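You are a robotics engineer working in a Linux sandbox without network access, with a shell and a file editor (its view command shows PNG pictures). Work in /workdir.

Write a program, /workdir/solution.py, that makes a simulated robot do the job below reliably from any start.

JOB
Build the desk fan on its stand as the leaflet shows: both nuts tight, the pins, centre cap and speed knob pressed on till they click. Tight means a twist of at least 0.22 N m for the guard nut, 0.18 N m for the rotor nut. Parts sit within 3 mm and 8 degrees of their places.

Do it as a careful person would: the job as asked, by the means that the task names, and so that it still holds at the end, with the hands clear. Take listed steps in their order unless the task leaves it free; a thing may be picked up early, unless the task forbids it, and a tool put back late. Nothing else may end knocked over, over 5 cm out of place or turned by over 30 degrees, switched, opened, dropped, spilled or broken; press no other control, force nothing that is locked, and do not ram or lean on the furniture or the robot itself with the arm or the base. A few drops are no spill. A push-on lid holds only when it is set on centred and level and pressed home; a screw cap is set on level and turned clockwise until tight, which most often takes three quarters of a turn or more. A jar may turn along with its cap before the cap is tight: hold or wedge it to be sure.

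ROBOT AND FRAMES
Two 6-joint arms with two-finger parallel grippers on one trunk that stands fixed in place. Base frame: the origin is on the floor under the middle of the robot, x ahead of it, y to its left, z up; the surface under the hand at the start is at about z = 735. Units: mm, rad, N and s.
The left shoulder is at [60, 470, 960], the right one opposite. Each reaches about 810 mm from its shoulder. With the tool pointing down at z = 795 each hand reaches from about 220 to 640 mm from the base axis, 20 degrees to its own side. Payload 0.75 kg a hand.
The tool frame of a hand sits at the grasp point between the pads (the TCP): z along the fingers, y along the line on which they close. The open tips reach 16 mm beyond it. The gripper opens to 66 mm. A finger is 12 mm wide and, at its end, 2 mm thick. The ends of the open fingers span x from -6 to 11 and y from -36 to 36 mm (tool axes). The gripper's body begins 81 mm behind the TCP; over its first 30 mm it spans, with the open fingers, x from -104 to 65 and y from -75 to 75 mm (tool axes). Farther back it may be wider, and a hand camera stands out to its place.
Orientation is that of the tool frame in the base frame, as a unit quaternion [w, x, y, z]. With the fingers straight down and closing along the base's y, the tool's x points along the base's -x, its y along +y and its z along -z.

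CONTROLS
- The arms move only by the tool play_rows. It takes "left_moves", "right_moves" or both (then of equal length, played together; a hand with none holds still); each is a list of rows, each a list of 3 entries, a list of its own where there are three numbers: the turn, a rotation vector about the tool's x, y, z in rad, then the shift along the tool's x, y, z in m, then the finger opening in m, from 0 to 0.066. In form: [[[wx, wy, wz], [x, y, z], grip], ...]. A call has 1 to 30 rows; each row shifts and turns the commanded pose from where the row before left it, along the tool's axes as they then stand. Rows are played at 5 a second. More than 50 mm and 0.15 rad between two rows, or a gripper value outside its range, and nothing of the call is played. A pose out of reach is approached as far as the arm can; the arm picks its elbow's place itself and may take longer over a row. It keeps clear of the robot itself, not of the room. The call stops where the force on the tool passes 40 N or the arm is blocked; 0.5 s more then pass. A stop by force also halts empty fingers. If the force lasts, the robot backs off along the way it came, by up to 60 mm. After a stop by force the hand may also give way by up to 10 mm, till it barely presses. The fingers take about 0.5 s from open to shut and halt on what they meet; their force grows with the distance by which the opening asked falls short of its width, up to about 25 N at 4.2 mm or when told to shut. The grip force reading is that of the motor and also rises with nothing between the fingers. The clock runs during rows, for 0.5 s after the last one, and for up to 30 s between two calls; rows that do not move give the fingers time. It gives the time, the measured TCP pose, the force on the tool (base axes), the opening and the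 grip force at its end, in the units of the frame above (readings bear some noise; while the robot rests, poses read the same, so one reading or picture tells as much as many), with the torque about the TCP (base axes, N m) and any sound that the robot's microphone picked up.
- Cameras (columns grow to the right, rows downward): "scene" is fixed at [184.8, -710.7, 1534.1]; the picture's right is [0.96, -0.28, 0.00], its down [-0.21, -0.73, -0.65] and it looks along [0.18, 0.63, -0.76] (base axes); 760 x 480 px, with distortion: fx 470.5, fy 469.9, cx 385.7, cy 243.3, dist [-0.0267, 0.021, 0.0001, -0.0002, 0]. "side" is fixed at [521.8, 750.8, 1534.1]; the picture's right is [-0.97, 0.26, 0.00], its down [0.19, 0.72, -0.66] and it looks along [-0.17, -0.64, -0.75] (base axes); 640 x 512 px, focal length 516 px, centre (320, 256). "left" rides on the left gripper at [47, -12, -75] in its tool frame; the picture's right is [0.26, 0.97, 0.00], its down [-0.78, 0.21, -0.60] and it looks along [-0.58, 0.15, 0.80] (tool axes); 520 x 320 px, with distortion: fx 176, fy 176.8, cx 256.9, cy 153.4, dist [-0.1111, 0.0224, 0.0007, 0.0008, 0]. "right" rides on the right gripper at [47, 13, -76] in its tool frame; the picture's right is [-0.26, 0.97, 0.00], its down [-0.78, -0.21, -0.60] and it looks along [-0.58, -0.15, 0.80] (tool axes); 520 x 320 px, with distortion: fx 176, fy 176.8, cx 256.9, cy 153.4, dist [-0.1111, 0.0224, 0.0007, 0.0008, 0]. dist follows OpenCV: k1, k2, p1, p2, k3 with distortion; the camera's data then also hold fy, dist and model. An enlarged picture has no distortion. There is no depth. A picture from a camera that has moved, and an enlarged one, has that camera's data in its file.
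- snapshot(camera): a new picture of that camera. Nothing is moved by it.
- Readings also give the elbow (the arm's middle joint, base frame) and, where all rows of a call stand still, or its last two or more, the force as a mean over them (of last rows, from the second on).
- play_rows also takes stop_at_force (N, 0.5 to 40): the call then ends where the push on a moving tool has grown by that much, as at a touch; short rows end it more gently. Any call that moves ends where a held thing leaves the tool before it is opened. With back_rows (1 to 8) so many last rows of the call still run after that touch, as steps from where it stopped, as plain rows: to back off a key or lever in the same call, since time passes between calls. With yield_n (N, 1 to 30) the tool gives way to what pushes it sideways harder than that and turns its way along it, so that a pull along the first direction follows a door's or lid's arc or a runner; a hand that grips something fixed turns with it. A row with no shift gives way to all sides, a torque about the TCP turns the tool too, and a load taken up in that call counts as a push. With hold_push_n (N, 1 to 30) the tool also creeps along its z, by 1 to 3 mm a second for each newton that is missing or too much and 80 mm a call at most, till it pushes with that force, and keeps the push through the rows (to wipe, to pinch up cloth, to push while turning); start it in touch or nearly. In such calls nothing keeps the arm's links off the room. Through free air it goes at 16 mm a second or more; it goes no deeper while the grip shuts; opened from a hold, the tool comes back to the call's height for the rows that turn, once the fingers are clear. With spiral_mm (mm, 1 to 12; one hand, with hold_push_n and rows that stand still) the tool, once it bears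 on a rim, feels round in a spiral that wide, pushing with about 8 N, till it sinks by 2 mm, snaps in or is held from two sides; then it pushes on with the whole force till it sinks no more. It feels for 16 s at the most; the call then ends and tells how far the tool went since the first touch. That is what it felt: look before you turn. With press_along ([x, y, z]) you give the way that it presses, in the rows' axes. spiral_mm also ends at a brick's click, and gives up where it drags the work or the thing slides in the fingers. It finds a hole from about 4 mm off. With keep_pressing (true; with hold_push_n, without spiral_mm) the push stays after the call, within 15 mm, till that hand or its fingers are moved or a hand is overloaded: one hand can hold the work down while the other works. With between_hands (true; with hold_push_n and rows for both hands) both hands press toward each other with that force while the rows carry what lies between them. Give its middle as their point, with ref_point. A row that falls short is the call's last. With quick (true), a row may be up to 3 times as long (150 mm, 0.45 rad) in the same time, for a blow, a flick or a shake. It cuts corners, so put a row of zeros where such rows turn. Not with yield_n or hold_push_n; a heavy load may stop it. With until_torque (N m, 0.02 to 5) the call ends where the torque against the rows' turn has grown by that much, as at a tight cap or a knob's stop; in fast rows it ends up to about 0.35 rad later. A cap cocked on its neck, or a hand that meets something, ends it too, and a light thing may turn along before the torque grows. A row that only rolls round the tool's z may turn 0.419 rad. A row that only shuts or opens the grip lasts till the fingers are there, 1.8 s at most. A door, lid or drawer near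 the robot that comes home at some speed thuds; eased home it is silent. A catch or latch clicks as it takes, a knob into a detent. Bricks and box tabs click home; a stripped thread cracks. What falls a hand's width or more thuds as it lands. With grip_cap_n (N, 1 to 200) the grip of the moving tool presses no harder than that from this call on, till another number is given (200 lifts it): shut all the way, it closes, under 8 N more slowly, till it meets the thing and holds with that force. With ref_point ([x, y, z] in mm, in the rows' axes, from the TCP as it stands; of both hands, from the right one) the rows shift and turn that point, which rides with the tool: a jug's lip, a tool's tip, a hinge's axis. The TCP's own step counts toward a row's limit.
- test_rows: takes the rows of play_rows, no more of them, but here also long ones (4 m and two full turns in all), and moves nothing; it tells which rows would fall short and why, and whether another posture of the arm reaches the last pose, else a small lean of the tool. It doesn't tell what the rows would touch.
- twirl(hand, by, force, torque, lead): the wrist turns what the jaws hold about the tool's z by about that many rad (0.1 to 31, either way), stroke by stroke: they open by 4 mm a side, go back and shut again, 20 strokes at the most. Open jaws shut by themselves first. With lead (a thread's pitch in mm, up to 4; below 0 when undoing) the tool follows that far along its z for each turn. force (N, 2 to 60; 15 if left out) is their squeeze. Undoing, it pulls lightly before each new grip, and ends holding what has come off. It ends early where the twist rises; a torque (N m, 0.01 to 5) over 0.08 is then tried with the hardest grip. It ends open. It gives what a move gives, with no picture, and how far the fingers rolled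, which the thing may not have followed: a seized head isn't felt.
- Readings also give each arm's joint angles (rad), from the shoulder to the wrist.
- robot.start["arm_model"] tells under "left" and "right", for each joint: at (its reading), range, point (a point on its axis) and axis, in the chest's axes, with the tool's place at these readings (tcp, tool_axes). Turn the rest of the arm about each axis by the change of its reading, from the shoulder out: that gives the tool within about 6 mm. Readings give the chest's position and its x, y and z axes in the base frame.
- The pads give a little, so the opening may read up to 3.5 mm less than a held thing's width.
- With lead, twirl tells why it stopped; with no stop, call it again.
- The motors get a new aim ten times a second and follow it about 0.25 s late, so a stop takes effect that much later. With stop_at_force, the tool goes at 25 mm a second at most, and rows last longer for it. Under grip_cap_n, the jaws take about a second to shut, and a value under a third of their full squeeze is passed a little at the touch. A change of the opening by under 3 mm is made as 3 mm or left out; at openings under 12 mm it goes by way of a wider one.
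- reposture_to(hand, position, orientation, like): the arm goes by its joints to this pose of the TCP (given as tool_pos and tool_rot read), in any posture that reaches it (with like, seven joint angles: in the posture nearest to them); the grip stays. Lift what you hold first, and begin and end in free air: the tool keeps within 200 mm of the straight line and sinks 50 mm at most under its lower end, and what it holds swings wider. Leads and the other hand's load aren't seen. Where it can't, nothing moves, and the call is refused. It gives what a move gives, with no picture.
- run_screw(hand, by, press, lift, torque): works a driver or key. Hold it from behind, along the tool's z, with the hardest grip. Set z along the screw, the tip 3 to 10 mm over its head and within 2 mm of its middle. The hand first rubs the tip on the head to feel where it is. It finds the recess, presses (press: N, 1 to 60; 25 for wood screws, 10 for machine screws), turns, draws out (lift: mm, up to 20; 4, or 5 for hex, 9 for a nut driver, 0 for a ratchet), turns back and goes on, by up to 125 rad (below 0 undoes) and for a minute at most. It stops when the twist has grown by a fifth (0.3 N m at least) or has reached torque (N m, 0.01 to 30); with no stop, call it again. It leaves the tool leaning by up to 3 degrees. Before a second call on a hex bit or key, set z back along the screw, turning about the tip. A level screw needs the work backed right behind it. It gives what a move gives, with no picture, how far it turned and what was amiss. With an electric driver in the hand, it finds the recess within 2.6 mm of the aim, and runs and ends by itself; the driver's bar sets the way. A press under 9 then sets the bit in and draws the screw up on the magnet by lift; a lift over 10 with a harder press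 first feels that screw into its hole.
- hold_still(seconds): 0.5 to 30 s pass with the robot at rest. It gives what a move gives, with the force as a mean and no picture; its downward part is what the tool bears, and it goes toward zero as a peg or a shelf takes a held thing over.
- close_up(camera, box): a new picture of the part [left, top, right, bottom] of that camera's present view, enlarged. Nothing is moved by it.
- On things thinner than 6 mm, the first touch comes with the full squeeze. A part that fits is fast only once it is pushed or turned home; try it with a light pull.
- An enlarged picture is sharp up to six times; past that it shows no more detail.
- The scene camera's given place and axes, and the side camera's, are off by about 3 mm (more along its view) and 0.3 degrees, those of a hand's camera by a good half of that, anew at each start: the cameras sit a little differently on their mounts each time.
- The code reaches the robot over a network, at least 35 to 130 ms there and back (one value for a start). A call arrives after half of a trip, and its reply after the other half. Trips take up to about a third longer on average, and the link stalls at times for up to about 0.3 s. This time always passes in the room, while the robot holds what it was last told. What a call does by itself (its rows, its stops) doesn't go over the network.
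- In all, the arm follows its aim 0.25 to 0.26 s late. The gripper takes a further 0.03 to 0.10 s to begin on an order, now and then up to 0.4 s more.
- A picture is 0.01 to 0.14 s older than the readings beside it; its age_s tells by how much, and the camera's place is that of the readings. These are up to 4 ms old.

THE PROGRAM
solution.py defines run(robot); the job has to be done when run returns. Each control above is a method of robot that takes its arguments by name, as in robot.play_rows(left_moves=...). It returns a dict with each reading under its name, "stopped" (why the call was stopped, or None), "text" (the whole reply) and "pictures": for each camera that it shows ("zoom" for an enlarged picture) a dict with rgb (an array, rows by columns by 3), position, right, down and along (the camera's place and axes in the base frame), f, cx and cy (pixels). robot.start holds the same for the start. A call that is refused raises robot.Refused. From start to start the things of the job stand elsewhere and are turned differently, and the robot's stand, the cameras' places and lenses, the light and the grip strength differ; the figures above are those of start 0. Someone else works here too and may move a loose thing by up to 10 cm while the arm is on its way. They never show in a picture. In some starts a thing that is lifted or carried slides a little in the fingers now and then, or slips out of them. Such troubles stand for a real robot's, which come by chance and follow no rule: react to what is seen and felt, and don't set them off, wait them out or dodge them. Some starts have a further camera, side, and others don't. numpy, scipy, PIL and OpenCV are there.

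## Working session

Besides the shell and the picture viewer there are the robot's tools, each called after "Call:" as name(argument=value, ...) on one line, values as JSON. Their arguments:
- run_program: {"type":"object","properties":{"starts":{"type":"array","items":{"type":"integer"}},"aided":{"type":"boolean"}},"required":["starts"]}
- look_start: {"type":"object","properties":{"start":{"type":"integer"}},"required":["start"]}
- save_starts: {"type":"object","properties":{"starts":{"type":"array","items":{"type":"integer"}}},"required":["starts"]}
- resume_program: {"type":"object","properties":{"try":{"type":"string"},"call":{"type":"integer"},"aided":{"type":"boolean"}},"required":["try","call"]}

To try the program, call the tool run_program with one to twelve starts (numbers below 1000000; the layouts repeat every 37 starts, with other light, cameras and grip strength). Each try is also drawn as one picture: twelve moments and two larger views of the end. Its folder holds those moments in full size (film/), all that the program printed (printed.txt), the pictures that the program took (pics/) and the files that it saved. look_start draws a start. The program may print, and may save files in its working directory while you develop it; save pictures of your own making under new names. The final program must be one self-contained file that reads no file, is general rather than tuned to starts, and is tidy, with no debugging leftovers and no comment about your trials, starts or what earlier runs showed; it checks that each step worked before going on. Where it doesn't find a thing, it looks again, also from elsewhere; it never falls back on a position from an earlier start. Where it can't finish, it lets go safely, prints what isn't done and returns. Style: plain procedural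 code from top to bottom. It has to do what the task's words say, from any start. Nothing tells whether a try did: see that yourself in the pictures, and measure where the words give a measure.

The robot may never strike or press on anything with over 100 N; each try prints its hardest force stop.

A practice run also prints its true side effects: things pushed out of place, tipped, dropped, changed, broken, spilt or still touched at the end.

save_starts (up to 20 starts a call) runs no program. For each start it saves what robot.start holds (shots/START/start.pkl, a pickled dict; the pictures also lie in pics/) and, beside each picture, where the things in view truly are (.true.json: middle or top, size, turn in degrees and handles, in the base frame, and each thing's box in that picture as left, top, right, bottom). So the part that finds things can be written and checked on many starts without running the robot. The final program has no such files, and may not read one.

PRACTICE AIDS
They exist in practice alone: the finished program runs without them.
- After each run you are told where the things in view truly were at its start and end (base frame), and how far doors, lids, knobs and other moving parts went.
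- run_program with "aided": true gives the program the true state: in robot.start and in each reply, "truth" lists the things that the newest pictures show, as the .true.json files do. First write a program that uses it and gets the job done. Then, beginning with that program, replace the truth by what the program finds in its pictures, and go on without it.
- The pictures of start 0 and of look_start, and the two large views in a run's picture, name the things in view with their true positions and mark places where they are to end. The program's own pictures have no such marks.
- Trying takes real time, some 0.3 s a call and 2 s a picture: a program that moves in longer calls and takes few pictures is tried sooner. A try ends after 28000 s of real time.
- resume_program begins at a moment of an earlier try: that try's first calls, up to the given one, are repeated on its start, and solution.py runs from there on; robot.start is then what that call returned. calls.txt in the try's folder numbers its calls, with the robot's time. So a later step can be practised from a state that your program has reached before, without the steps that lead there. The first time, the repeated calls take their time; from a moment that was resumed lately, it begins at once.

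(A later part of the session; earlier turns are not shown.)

```bash
cd /workdir && wc -l dev/src/*.py && cat dev/src/60_planning.py
```

```text
    24 dev/src/00_head.py
    91 dev/src/10_geometry.py
   113 dev/src/20_shapes.py
   130 dev/src/25_parts.py
   176 dev/src/30_fitting.py
    96 dev/src/40_kinematics.py
   114 dev/src/45_belief.py
   144 dev/src/50_motion.py
   122 dev/src/55_looking.py
   129 dev/src/57_survey.py
   304 dev/src/60_planning.py
   138 dev/src/65_finding.py
   130 dev/src/70_handling.py
   170 dev/src/75_site.py
   218 dev/src/80_mounting.py
    93 dev/src/85_nuts.py
   113 dev/src/90_job.py
  2305 total
# ---------------------------------------------------------------- planning grips and ways

# kind: the width between the fingers, the height of the fingertips on the part, and the gap at each open finger
GRIPS = {"stand": (32, 101, 8), "knob": (26, 6, 7), "rear guard": (4, 34, 8), "guard nut": (50, 7.5, 7),
         "spacer": (20, 4, 7), "hub": (52, 8, 7), "blade": (11, 18, 6), "cover": (52, 7, 7),
         "rotor nut": (28, 7.5, 7), "front guard": (44, 53, 8), "pin": (13, 4.2, 6), "cap": (38, 3.5, 7)}
TILTS = (0, 15, 28, 38, 47)
# on a lying pin: the fingers' turn from square across it, their roll about it, their place along it, and the width
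LYING_GRIPS = ((0, 0, 7, 13), (0, -11, 7, 13), (0, 11, 7, 13), (90, 0, -1, 25), (-22, 0, 6, 16), (22, 0, 6, 16),
               (-70, 0, -1, 25), (70, 0, -1, 25))
LYING_TILTS = (-36, -28, -18, -9, 0, 9, 18, 28, 36, 45)
RELAY = 1.5  # what it costs to put a part down on its way and take it anew


def tips_at(p, yaw, tilt):
    """The tool's pose with the lower corner of its fingertips at the height of p."""
    return pointing(np.add(p, (0, 0, 4 * abs(np.sin(tilt)))), yaw, tilt) @ frame(-TIP)


def raised(T, mm):
    return frame((0, 0, mm)) @ T


def robot_body(hand):
    """The robot's platform, the arm's own foot, and the place where the other arm is parked."""
    shape, (x, y, z) = new_shape(), SHOULDER[hand]
    add_block(shape, rectangle(-100, 182, -600, 600, z - 228), (0, 0, 100))
    add_disc(shape, z - 128, z - 50, 110, x=x, y=y)
    add_disc(shape, z - 50, z + 50, 62, x=x, y=y)
    add_block(shape, rectangle(-50, 150, -y * 0.25, -y, JOB.table + 240), (0, 0, 330))
    return shape


def hand_balls(opening):
    """Balls (place and radius) that fill the hand."""
    balls = [(x, side * (opening / 2 + y), z, r) for side in (-1, 1)
             for z, x0, x1, y, r in ((15, 0, 7.5, 1, 1), (9, -1.5, 8, 2.3, 2), (1, -3, 8.5, 4.3, 3),
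                                     (-9, -5, 9, 6.8, 4.7), (-22, -7, 10, 10, 7), (-42, -17, 16, 14, 10),
                                     (-65, -17, 16, 14, 10))
             for x in (x0, (x0 + x1) / 2, x1)]
    balls += [(x, y, -97, 17) for x in (-16, 16) for y in (-60, -30, 0, 30, 60)]
    balls += [(50, y, -84, 16) for y in (-12, 12)] + [(x, y, -103, 22) for x in (-84, -50) for y in (-8, 8)]
    balls += [(-88, 0, -135, 28), (-45, 0, -135, 28), (0, 0, -135, 42), (0, 0, -185, 38)]
    return np.array(balls, float)


def distances(shape, points):
    """How far each point lies from the shape's solids."""
    t, out = shape["tubes"], np.full(len(points), 1e3)
    if len(t):
        axis, length = unit(t[:, 3:6] - t[:, :3]), norm(t[:, 3:6] - t[:, :3], axis=1)
        along = points @ axis.T - (t[:, :3] * axis).sum(1)
        square = (points ** 2).sum(1)[:, None] - 2 * points @ t[:, :3].T + (t[:, :3] ** 2).sum(1) - along ** 2
        radius = np.sqrt(np.maximum(square, 0))
        across = np.maximum(radius - t[:, 6:8].max(1), np.where(t[:, 8] > 0, t[:, 8] - radius, -1e3))
        beyond = np.maximum(-along, along - length)
        outside = np.hypot(np.maximum(across, 0), np.maximum(beyond, 0))
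        out = (outside + np.minimum(np.maximum(across, beyond), 0)).min(1)
    for planes in shape["blocks"]:
        out = np.minimum(out, (points @ planes[:, :3].T - planes[:, 3]).max(1))
    return out


def standing(*left_out):
    """The pairs of shape and pose of all things in the room."""
    return [(shape_of(name), where(name)) for name in parts() if name not in left_out] + JOB.walls


def obstacles(hand, things):
    """What the hand must keep clear of: each thing's shape, the inverse of its pose, and its size."""
    return [(shape, inv(X), norm(shape["edges"][:, :3], axis=1).max())
            for shape, X in things + [(robot_body(hand), np.eye(4))]]


def room_around(balls, things, enough=30.0):
    """Each ball's distance to the nearest thing, as far as it is less than enough."""
    room = np.full(len(balls), enough)
    for shape, back, size in things:
        points = apply(back, balls[:, :3])
        near = norm(points, axis=1) < size + balls[:, 3] + enough
        if near.any():
            room[near] = np.minimum(room[near], distances(shape, points[near]) - balls[near, 3])
    return room


def forearm_balls(hand, q):
    _, points, _ = linkage(hand, q)
    return np.c_[np.linspace(points[3], points[2], 6), np.full(6, 40.0)]


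def arm_cost(hand, T, rise):
    """How awkward it is for the arm to come down by rise mm to each tool pose; infinite where it cannot."""
    low, high = joints_to(hand, T), joints_to(hand, raised(T, rise))
    elbow = np.minimum(low[..., 2], high[..., 2])
    roll = np.maximum(abs(low), abs(high))[..., [3, 5]].max(-1)
    cost = (12 * np.maximum(0.95 - elbow, 0) ** 2 + 4 * np.maximum(0.6 - low[..., 4], 0)
            + 20 * np.maximum(low[..., 1] - 1.1, 0) + 8 * np.maximum(roll - 2.5, 0)
            + 0.1 * abs(low[..., 5]) + 2 * np.arccos(np.clip(-T[..., 2, 2], -1, 1)) ** 2)
    return np.where(np.isnan(cost), np.inf, cost)


def crowding(hand, T, opening, things, rise):
    """How tight it is for the hand to come down by rise mm to T with its fingers so far open."""
    balls = hand_balls(opening)
    wanted = np.clip(2 + 0.12 * (15 - balls[:, 2]), 2, 14)
    balls[:, :3] = apply(T, balls[:, :3])
    swept = [balls + (0, 0, z, 0) for z in np.linspace(0, rise, 4)]
    room = room_around(np.concatenate(swept + [forearm_balls(hand, joints_to(hand, T))]), things)
    beside = room[:4 * len(balls)].reshape(4, -1).min(0)
    beside = np.minimum(beside, balls[:, 2] - balls[:, 3] - JOB.table + 2 * (balls[:, 3] < 2.5))
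    share = np.r_[beside / wanted, room[4 * len(balls):] / 15]
    least = np.r_[np.where(wanted < 7, 0.2, 0.5), np.full(6, 0.5)]
    return np.inf if (share < least).any() else 3 * max(1.6 - share.min(), 0) ** 2


def grips_on(kind, X):
    """The tool poses, in the part's frame, that hold it as it stands or lies at X, and the widths that they meet."""
    width, height, _ = GRIPS[kind]
    tilts, turns = np.array(TILTS) * DEG, np.arange(24) * PI / 12
    if is_upside_down(X):
        grips = [(inv(X) @ tips_at((*X[:2, 3], JOB.table + 3), turn, tilts[-1]), width) for turn in turns]
    elif lean_of(X) > 45 * DEG:
        heading, grips = np.arctan2(-X[1, 2], -X[0, 2]), []
        for (turn, roll, along, width), flip, tilt in itertools.product(LYING_GRIPS, (0, PI), LYING_TILTS):
            T = tips_at((*apply(X, (0, 0, along))[:2], JOB.table + 3), heading + turn * DEG + flip, tilt * DEG)
            grips.append((upright(yaw=roll * DEG) @ inv(X) @ T, width))
    elif kind == "blade":
        grips = [(tips_at((0, 0, height), k * PI / 2, tilt), (width, 6.4)[k % 2]) for k in range(4) for tilt in tilts]
    elif kind == "rear guard":
        grips = [(upright(yaw=turn) @ tips_at((89, 0, height), side * PI / 2, tilt), width)
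                 for turn in turns[np.isin(np.arange(24) % 6, (0, 1, 5))] for side in (-1, 1) for tilt in tilts]
    else:
        centred = frame((2.5 * (kind in TIGHT), 0, 0))  # a nut's axis has to be that of the wrist
        grips = [(tips_at((0, 0, height), turn, tilt) @ centred, width) for turn in turns for tilt in tilts]
    return np.array([T for T, _ in grips]), np.array([w for _, w in grips], float)


def holding_costs(poses, grips, openings, things, rise, head_start=0.0, span=np.inf):
    """The cost of each hand, pose of the part and grip. Only those are worked out that, with their head start,
    come within span of the best; the others count as infinite."""
    tools, known, things = poses[:, None] @ grips, {}, [obstacles(hand, things) for hand in HANDS]
    cost = np.array([arm_cost(hand, tools, rise) for hand in HANDS])
    for hand, T in JOB.tried:
        cost[HANDS.index(hand)] += 1.5 * (norm((tools - T)[..., :3, :] * [300, 300, 300, 1], axis=(-2, -1)) < 90)
    total, best, out = cost + head_start, np.inf, np.full(cost.shape, np.inf)
    for h, p, g in zip(*np.unravel_index(np.argsort(total, None), total.shape)):
        if total[h, p, g] >= best + span:
            break
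        key = (h, openings[g], *np.round(tools[p, g, :3].ravel(), 1))
        if key not in known:
            known[key] = crowding(HANDS[h], tools[p, g], openings[g], things[h], rise)
        out[h, p, g] = cost[h, p, g] + known[key]
        best = min(best, total[h, p, g] + known[key])
    return out


def taking_costs(name, things):
    """The grips on the part, their widths, the openings for them, and the cost of each hand and grip."""
    kind, X = NODES[name]["kind"], where(name)
    grips, widths = grips_on(kind, X)
    openings = np.minimum(widths + 2 * GRIPS[kind][2], 66)
    return grips, widths, openings, holding_costs(X[None], grips, openings, things + [(shape_of(name), X)], 35)


def easiest_grip(name, onward):
    """The best way to take the part; onward gives what else each hand and grip will cost."""
    grips, widths, openings, taking = taking_costs(name, standing(name))
    cost = taking + onward(grips)
    if cost.min() == np.inf:
        raise Trouble(f"no way to take hold of the {name}")
    h, _, g = np.unravel_index(cost.argmin(), cost.shape)
    return {"hand": HANDS[h], "grip": grips[g], "width": widths[g], "opening": openings[g]}


def footprint(shape, X):
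    """The outline of a thing on the table's map."""
    return cv2.convexHull(np.int32(apply(X, shape["edges"][:, :3])[:, 1::-1] - CORNER[::-1]))


def free_spots(name, X):
    """Poses in which the part could rest on the table the way it does at X, and what each adds to the cost."""
    free = JOB.ground.copy()
    for shape, Y in standing(name) + JOB.planned:
        cv2.fillConvexPoly(free, footprint(shape, Y), 0)
    (v, u), radius = cv2.minEnclosingCircle(footprint(shape_of(name), X))
    middle = np.r_[CORNER + (u, v), 0]
    room = cv2.distanceTransform(free, cv2.DIST_L2, 3)[::25, ::25] - radius
    places, room = np.c_[GRID[::25, ::25][room > 14], np.zeros((room > 14).sum())], room[room > 14]
    turns = np.array([upright(yaw=k * PI / 6) @ moved(X, -middle) for k in range(12)])
    detour = 0.001 * norm((places - where(name)[:3, 3])[:, :2], axis=1) + 0.02 * np.maximum(40 - room, 0)
    return (frame(places)[:, None] @ turns).reshape(-1, 4, 4), np.repeat(detour, len(turns))


def plan(name, goals, rise, straight=False, aside=False, relay=RELAY):
    """The easiest way to take the part to one of the goals, or to a spot on the table if it is easier to go on
    from there (with aside, in any case). With straight, only a grip along its axis will do at the goal."""
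    others = standing(name)
    grips, widths, openings, taking = taking_costs(name, others)
    askew = np.arcsin(np.minimum(abs(grips[:, 2, 1]), 1))
    taking += askew + 5 * np.sin(2 * askew)
    barred = np.where((askew > 0.1) | straight & (grips[:, 2, 2] > -0.999), np.inf, 0)
    putting = holding_costs(goals, grips, widths + 8, [] if aside else others, rise, barred, 6) + barred

    def best_of(total, poses, final):
        h, p, g = np.unravel_index(total.argmin(), total.shape)
        return {"cost": total.min(), "hand": HANDS[h], "grip": grips[g], "width": widths[g], "opening": openings[g],
                "goal": poses[p], "index": p, "final": final}

    best, onward = best_of(taking + putting + (np.inf if aside else 0), goals, True), putting.min(1, keepdims=True)
    if best["cost"] <= taking.min() + onward.min() + relay:
        return best
    spots, detour = free_spots(name, NODES[name]["rest"])
    reach = np.array([arm_cost(hand, spots[:, None] @ grips, 35) for hand in HANDS])
    for onward in (onward, onward.min(0, keepdims=True)):  # failing all else, the other hand goes on from there
        least = (taking + reach).min((0, 2)) + (reach + onward).min((0, 2)) + detour + relay
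        for k in np.argsort(least)[:400]:
            if least[k] + 0.3 >= best["cost"]:
                break
            spot = spots[k:k + 1]
            second = (holding_costs(spot, grips, openings, others + JOB.planned, 35, onward, 0) + onward).min()
            first = holding_costs(spot, grips, openings, others, 35, taking + second, 0) + taking
            best = min(best, best_of(first + second + detour[k] + relay, spot, False), key=lambda way: way["cost"])
        if best["cost"] < np.inf:
            break
    return best


def held_by(hand):
    return next((name for name in parts() if NODES[name]["parent"] == hand), None)


def way_is_clear(hand, path, opening, things, margin):
    balls, load = hand_balls(opening), held_by(hand)
    if load:
        points = apply(NODES[load]["pose"], skin_of(shape_of(load)))
        balls = np.r_[balls, np.c_[points, np.zeros(len(points))]]
    for a, b in zip(path, path[1:]):
        swept = []
        for q in np.linspace(a, b, 2 + int(norm(b - a) / 0.04)):
            swept += [np.c_[apply(true_tool(hand, q), balls[:, :3]), balls[:, 3]], forearm_balls(hand, q)]
        swept = np.concatenate(swept)
        if min(room_around(swept, things).min(), (swept[:, 2] - swept[:, 3]).min() - JOB.table) < margin:
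            return False
    return True


def skin_of(shape):
    """Some points spread over the shape."""
    edges = shape["edges"]
    total = np.cumsum(norm(edges[:, :3] - edges[:, 3:6], axis=1) + 1e-6)
    marks = np.linspace(0, total[-1], 120, endpoint=False)
    index = np.searchsorted(total, marks)
    share = ((total[index] - marks) / np.diff(total, prepend=0)[index])[:, None]
    return edges[index, :3] * share + edges[index, 3:6] * (1 - share)


def column(hand, T, rise):
    """Joint readings from T up by rise. Where the arm gets too short, the tool leans toward it or the column ends."""
    path, toward = [], unit(np.cross((0, 0, 1), SHOULDER[hand] - T[:3, 3]))
    for z in np.linspace(0, rise, 1 + int(np.ceil(rise / 25))):
        leaning = [nudged(T, np.r_[0, 0, z, lean * DEG * toward]) for lean in range(1 + int(z / 4))]
        q = joints_to(hand, np.array(leaning), 0.06 * (z < 30))
        if not np.isnan(q).all():
            path.append(q[np.nanargmax(np.minimum(q[:, 2], 0.65))])
        elif path:
            break
    return path


def travel(hand, T, opening=None):
    """Goes up, across and down to T, as low as is clear."""
    start, things = where(hand), obstacles(hand, standing(held_by(hand)))
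    widest = max(ARMS[hand]["opening"], opening or 0)
    path_through(hand, [T])
    if norm(gap(start, T) * [1, 1, 0, 60, 60, 60]) < 14:
        return slide_to(hand, T, 12, opening, rest=1)
    home = joints_to(hand, pointing((350, 290 * SIDE[hand], JOB.table + 330), -0.55 * SIDE[hand], 20 * DEG))
    for margin, via in itertools.product((14, 5), ([], [home])):
        for level in np.arange(min(start[2, 3], T[2, 3]), JOB.table + 380, 20):
            rising = [ARMS[hand]["q"]] + column(hand, start, max(level - start[2, 3], 0))[1:]
            sinking = column(hand, T, max(level - T[2, 3], 0))[::-1]
            if way_is_clear(hand, rising[-1:] + via + sinking[:1], widest, things, margin):
                return follow(hand, rising[1:] + via + sinking, opening, rest=1)
    raise Trouble(f"no clear way for the {hand} arm")


def parking(hand):
    """The pose in which the arm is folded over the robot's own stand, out of the cameras' way."""
    return pointing((60, 240 * SIDE[hand], JOB.table + 260), -PI / 2 * SIDE[hand])


def is_parked(hand):
    return norm(gap(where(hand), parking(hand))[:3]) < 40


def park(hand):
    if not is_parked(hand):
        travel(hand, parking(hand))


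def other_hand(hand):
    return HANDS[1 - HANDS.index(hand)]
```

```bash
cd /workdir && cat dev/src/70_handling.py dev/src/75_site.py
```

```text
# ---------------------------------------------------------------- taking parts and putting them down

def look_at_load(hand, name):
    """Looks how the part sits in the fingers now. One that is held far from its middle tips more easily."""
    arm = NODES[name]["pose"][:3, 3] - TIP
    slips = [carried(spread((mm, 0.1, mm), (deg / (2 if norm(arm) > 70 else 4), deg, deg / 4)), arm)
             for mm, deg in ((0.6, 1), (2.5, 5), (5, 14))]
    loosen(name, slips[0])
    return look(hand, name, *slips[1:], least=0.55)


def check_load(hand, name):
    if ARMS[hand]["width"] < 1 or not (look_at_load(hand, name) or NODES[name].get("hidden")):
        raise Trouble(f"the {name} is not in the hand as it should be")


def grasp(name, way):
    hand, grip = way["hand"], way["grip"]
    park(other_hand(hand))
    hover = max(35, corners_of(name)[:, 2].max() - apply(where(name) @ grip, TIP)[2] + 12)
    travel(hand, raised(where(name) @ grip, hover), way["opening"])
    loosen(name, on_top(1.5, 5 * (NODES[name]["kind"] in ("pin", "blade", "hub"))))
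    found = look(hand, name, on_top(6, 20), least=0.58)
    doubtful = NODES[name]["parent"] is None and (not found or NODES[name]["kind"] == "pin" and found["match"] < 0.88)
    shifted = doubtful and search_near(hand, name, 8, found["match"] + 0.1 if found else 0.72)
    if shifted or not found:
        if not shifted and name != "stand":
            del NODES[name]
        raise Trouble(f"the {name} is not where it was")
    slide_to(hand, raised(where(name) @ grip, hover - 22), 8, rest=1)
    look(hand, name, on_top(6, 20))
    slide_to(hand, where(name) @ grip, 5)
    settle(hand, where(name) @ grip, (1.2, 1.2, 1.5), TIP)
    if set_fingers(hand, 0, 4)["stopped"]:
        set_fingers(hand, 0, 4)
    say("grip", name, ARMS[hand]["width"], gap(where(hand), where(name) @ grip)[:3])  # dev
    if not -7 < ARMS[hand]["width"] - way["width"] < 2 or ARMS[hand]["width"] < 1:
        raise Trouble(f"the fingers did not close on the {name}")
    hang(name, hand)
    askew = abs(wrap(np.arcsin(np.clip(grip[2, 1], -1, 1)), PI / 2)) / DEG  # the fingers may turn it square by so much
    loosen(name, spread((0.7 + askew / 8, 2, 0.4), (2 + askew / 2, 1, 3 + askew)))


def take(name, way):
    grasp(name, way)
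    slide_to(way["hand"], raised(where(way["hand"]), 28), 7, rest=1)
    check_load(way["hand"], name)


def draw_up(hand, rise):
    """Raises the hand. An arm that is still pressing down needs more than one go, unless it holds something."""
    top = where(hand)[2, 3] + rise
    for _ in range(1 if held_by(hand) else 3):
        path = column(hand, where(hand), top - where(hand)[2, 3])[1:] or [ARMS[hand]["q"]]
        follow(hand, path, rest=1)
        if where(hand)[2, 3] > true_tool(hand, path[-1])[2, 3] - 8:
            break
        say("LOW", where(hand)[2, 3] - top)  # dev


def let_go(hand, name, parent, by=10):
    """Opens the fingers by so much and draws the hand up from the part, which stays with parent."""
    set_fingers(hand, min(ARMS[hand]["width"] + by, 66), 3)
    hang(name, parent)
    loosen(name, spread(1.2, 2))
    rebase(hand)
    draw_up(hand, max(corners_of(name)[:, 2].max() - apply(where(hand), TIP)[2], 0) + 22)


def lower(hand, name, X):
    travel(hand, raised(X @ inv(NODES[name]["pose"]), 18))
    look_at_load(hand, name)
    for _ in range(4):
        slide_to(hand, raised(X @ inv(NODES[name]["pose"]), -1.5), 4, rest=1)
        if where(name)[2, 3] - X[2, 3] < 0.7:
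            break


def put_down(hand, name, X):
    lower(hand, name, X)
    let_go(hand, name, None)
    rest_on_table(name)
    look(hand, name, on_top(6, 20))


def spot_for(hand, name, X):
    """The nearest free spot where the hand can leave its part the way it rests at X, or just over such a spot if the
    fingers stand out; None if there is none."""
    spots, detour = free_spots(name, X)
    grip, things = inv(NODES[name]["pose"]), obstacles(hand, standing(name) + JOB.planned)
    cost = arm_cost(hand, spots @ grip, 35) + detour
    for lift, k in itertools.product((0, 3, 6, 10, 16), np.argsort(cost)[:min(200, np.isfinite(cost).sum())]):
        T = raised(spots[k], lift) @ grip
        if arm_cost(hand, T, 35) < np.inf and crowding(hand, T, min(ARMS[hand]["width"] + 12, 66), things, 35) < 6:
            return raised(spots[k], lift)
    return None


def touching_table(name, turn):
    """The part's pose once it is turned by this rotation vector and lowered till it touches the table."""
    X = nudged(where(name), np.r_[0, 0, 0, turn])
    return raised(X, JOB.table - apply(X, shape_of(name)["edges"][:, :3])[:, 2].min())


def lay_down(name):
    """Takes a pin that stands on its head with the hand leaning one way, and lays it down leaning the other way."""
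    way = easiest_grip(name, lambda _: 0)
    take(name, way)
    spot = spot_for(way["hand"], name, touching_table(name, 76 * DEG * where(way["hand"])[:3, 1]))
    if spot is None:
        raise Trouble(f"no room to lay the {name} down")
    put_down(way["hand"], name, spot)


def fetch(name, goals, rise, straight=False):
    """Gets the part into a hand that can take it to one of the goals, by way of the table if need be."""
    if is_upside_down(where(name)):
        lay_down(name)
    for k in range(4):
        way = plan(name, goals, rise, straight, relay=RELAY * (1 + k))
        say("PLAN", name, way["hand"], "cost %.2f" % way["cost"], way["final"], way["goal"][:3, 3].round(), "tilt", (np.arccos(-0.999999 * np.array([(where(name) @ way["grip"])[2, 2], (way["goal"] @ way["grip"])[2, 2]])) / DEG).round())  # dev
        if way["cost"] == np.inf:
            break
        take(name, way)
        if way["final"]:
            return way
        put_down(way["hand"], name, way["goal"])
    raise Trouble(f"no way to bring the {name} to its place")


# ---------------------------------------------------------------- a place to build in

POST, LUG = (0, -112.1), 100.0
NEAR = np.array([1, 1, 0, 0, 0, 100])  # weighs a turn of the stand against a shift
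# kind: its height on the stand
SEATS = {"knob": 19.7, "rear guard": 94.6, "guard nut": 98.3, "spacer": 110.8, "hub": 120.9, "blade": 125,
         "cover": 139.2, "rotor nut": 153.8, "front guard": 134.3, "pin": 145.3, "cap": 195.3}


def seats_for(kind):
    """Every pose, in the stand's frame, that a part of this kind may have on the fan."""
    quarters = np.array([upright(yaw=k * PI / 2) for k in range(4)])
    spins = np.array([upright(z=SEATS[kind], yaw=k * PI / 12) for k in range(24)])
    if kind == "pin":
        return (quarters[:, None] @ upright(yaw=PI / 4) @ upright(LUG) @ spins).reshape(-1, 4, 4)
    if kind in ROUND:
        return upright(*POST) @ spins if kind == "knob" else spins
    return quarters @ upright(17 * (kind == "blade"), 0, SEATS[kind])


def reach_costs(points, tilts=TILTS, rise=35):
    """For each hand, how awkward it is to bring the fingertips to the points."""
    costs = []
    for hand in HANDS:
        heading = np.arctan2(*(points - SHOULDER[hand]).T[1::-1])
        costs.append([arm_cost(hand, pointing(points + (0, 0, 15), heading, tilt * DEG), rise) for tilt in tilts])
    return np.min(costs, 1)


def loose_parts():
    return [name for name in parts() if NODES[name]["parent"] is None and name not in ("stand", "rack")]


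def stages_to(sites):
    """The poses through which the stand slides to each of the sites."""
    here = where("stand")
    turns = wrap(np.arctan2(sites[:, 1, 0], sites[:, 0, 0]) - yaw_of(here))
    return np.array([frame(here[:3, 3] + share * (sites - here)[:, :3, 3], about_z(yaw_of(here) + share * turns))
                     for share in np.arange(1, 7) / 6])


def sliding_costs(sites, grips):
    """How awkward it is to slide the stand with each hand, to each site and in each grip."""
    return np.array([arm_cost(hand, stages_to(sites)[:, :, None] @ grips, 20).max(0) for hand in HANDS])


def handover_costs(sites):
    """For the fan at each site, how awkward the best spot is at which one hand can leave a part for the other, with
    the left or with the right one pointing straight down."""
    roomy = cv2.distanceTransform(JOB.ground, cv2.DIST_L2, 3)[::25, ::25] > 45
    spots = np.c_[GRID[::25, ::25][roomy], np.full(roomy.sum(), JOB.table)]
    cost = reach_costs(spots, (0,)) + reach_costs(spots, TILTS[:4])[::-1]
    spots, cost = spots[cost.min(0) < np.inf], cost[:, None, cost.min(0) < np.inf]
    wrists = [spots + 100 * unit((SHOULDER[hand] - spots) * (1, 1, 0)) for hand in HANDS]
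    room = np.min([norm(sites[:, None, :3, 3] - points, axis=2) for points in [spots, *wrists]], 0)
    x, y = np.moveaxis(np.linalg.inv(sites)[:, :2] @ np.c_[spots, np.ones(len(spots))].T, 1, 0)
    blocked = (room < 130) | (abs(x) < 110) & (abs(y + 35) < 145)
    return RELAY + np.where(blocked, np.inf, cost + 0.04 * np.maximum(175 - room, 0)).min(2, initial=15)


def site_costs(sites):
    """How hard it is to build the fan with its stand at each of these poses."""
    def at(x, y, z):
        return (sites @ (x, y, z, 1))[:, :3]

    placing = {"knob": reach_costs(at(*POST, 25), (0, 15)), "guard nut": 3 * reach_costs(at(0, 0, 102), (0,), 110),
               "rotor nut": 3 * reach_costs(at(0, 0, 158), (0,), 50)}
    for k, (pin, blade) in enumerate(zip(names_of("pin"), names_of("blade"))):
        lug = np.array([sites @ upright(yaw=(k + 0.5) * PI / 2) @ tips_at((LUG, 0, 150), turn, -45 * DEG)
                        for turn in (-0.3, 0, 0.3)])
        slot = np.array([sites @ upright(yaw=k * PI / 2) @ tips_at((17, 0, 143), 0, tilt * DEG) for tilt in (-15, -28)])
        placing[pin] = np.array([arm_cost(hand, lug, 45).min(0) for hand in HANDS])
        placing[blade] = np.minimum([arm_cost(hand, slot, 45).min(0) for hand in HANDS],
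                                    reach_costs(at(*about_z(k * PI / 2) @ (17, 0, 143)), (0,), 45))
    on_shaft, handover = 1.5 * reach_costs(at(0, 0, 130), rise=80), handover_costs(sites)
    total, back = 0, np.linalg.inv(stages_to(sites))
    for name in loose_parts():
        kind, outline = NODES[name]["kind"], apply(where(name), skin_of(shape_of(name))[::8])
        taking = np.minimum(reach_costs(outline.mean(0, keepdims=True)), 99)
        near = back[:, :, :2] @ np.c_[outline, np.ones(len(outline))].T
        under = ((abs(near[:, :, 0]) < 80) & (abs(near[:, :, 1] + 35) < 113)).any((0, 2))
        beside = norm(near[-1].mean(-1), axis=1) < 165 * (kind not in ("knob", "rear guard"))
        in_the_way = (under | beside) * RELAY * (4 if kind.endswith("guard") else 1)
        passing = handover if kind in TIGHT else handover[::-1] * (3 if kind.endswith("guard") else 1)
        fetching = np.maximum(np.minimum(taking - taking.min(), passing), in_the_way)
        total = total + (placing.get(name, on_shaft) + fetching).min(0)
    return total


def choose_site():
    """Where the stand should be: where it is, unless another place is much easier."""
    here = where("stand")
    x, y, yaw = np.mgrid[JOB.edge + 55:600:20, -280:281:20, 0:2 * PI - 0.01:PI / 12].reshape(3, -1)
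    sites = frame(np.c_[x, y, 0 * x + JOB.table], about_z(yaw))
    free = JOB.ground.copy()
    if "rack" in NODES:
        cv2.fillConvexPoly(free, footprint(SHAPES["rack"], where("rack")), 0)
    foot = stages_to(sites)[1:, :, :2] @ np.c_[SHAPES["stand"]["edges"][:20, :3], np.ones(20)].T
    u, v = np.moveaxis(np.clip(np.int32(foot - CORNER[:, None]), 0, (CELL * CELLS - 1)[:, None]), 2, 0)
    sites = np.r_[[here], sites[(cv2.distanceTransform(free, cv2.DIST_L2, 3)[u, v] > 12).all((0, 2))]]
    cost = site_costs(sites) + 4 * (np.arange(len(sites)) > 0) + 0.003 * norm((sites - here)[:, :3, 3], axis=1)
    cost += 0.5 * norm((sites - here)[:, :3, 0], axis=1)
    grips, _, _, taking = taking_costs("stand", standing("stand"))
    best = np.argsort(cost)[:300]
    sliding = sliding_costs(sites[best], grips) + taking
    choice = best[np.argmin(cost[best] + sliding.min((0, 2)) * (best > 0))]
    say("SITE", here[:2, 3], round(yaw_of(here) / DEG), "->", sites[choice][:2, 3], round(yaw_of(sites[choice]) / DEG), "cost", np.array([cost[choice], cost[0], cost.min()]), sliding.min((0, 2))[best == choice])  # dev
    return sites[choice], choice > 0


def in_the_way(name, planned, margin):
    """Whether the part stands where the planned things are to be, or could not be taken from beside the fan."""
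    skin = apply(where(name), skin_of(shape_of(name)))
    swept = np.concatenate([skin * (1, 1, 0) + (0, 0, JOB.table + z) for z in (10, 100, 115, 135)])
    if min(distances(shape, apply(inv(X), swept)).min() for shape, X in planned) < margin:
        return True
    later = taking_costs(name, standing(name, "stand") + planned[:3])[3].min()
    return later > max(taking_costs(name, standing(name))[3].min() + 1, 1.8)


def make_room(names, planned, margin):
    """Puts aside those of the parts that are in the way of the planned things."""
    site = JOB.planned[0][1]
    for name in sorted(names, key=lambda n: norm(where(n)[:3, 3] - site[:3, 3])):
        if in_the_way(name, planned, margin):
            kind = NODES[name]["kind"]
            way = plan(name, site @ seats_for(kind), 60, kind in TIGHT, aside=True)
            say("ASIDE", name, way["hand"], "cost %.2f" % way["cost"], way["goal"][:3, 3].round())  # dev
            if way["cost"] < np.inf:
                take(name, way)
                put_down(way["hand"], name, way["goal"])


def plan_fan(site):
    JOB.planned = [(SHAPES["stand"], site)] + [(SHAPES[kind], site @ seats_for(kind)[0])
                                               for kind in ("rear guard", "front guard")]


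def slide_stand(site):
    """The stand is too heavy for one hand to carry, so it slides over the table, pulled up a little."""
    way = easiest_grip("stand", lambda grips: sliding_costs(site[None], grips))
    hand = way["hand"]
    grasp("stand", way)
    for _ in range(4):
        poses = [raised(X @ way["grip"], 7) for X in between(where("stand"), site, 5)]
        stopped = lead(hand, path_through(hand, poses), rest=2)["stopped"]
        if not stopped or ARMS[hand]["width"] < way["width"] - 7:
            break
    state(hand, "slid")  # dev
    bear(hand, 0)
    set_fingers(hand, way["opening"], 3)
    let_go(hand, "stand", None, 0)
    loosen("stand", spread((4, 4, 4), (3, 3, 6)))
    rest_on_table("stand")
    look_at_fan([*fixed_cameras(), hand])


def place_stand():
    site, elsewhere = choose_site()
    for _ in range(3 * elsewhere):
        plan_fan(site)
        JOB.planned += [(SHAPES["stand"], X) for X in stages_to(site[None])[:, 0]]
        make_room(loose_parts(), JOB.planned[:1] * 3 + JOB.planned[3:], 15)
        slide_stand(site)
        say("SLID", gap(where("stand"), site))  # dev
        if norm(gap(where("stand"), site) * NEAR) < 14:
            break
    plan_fan(where("stand"))
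```

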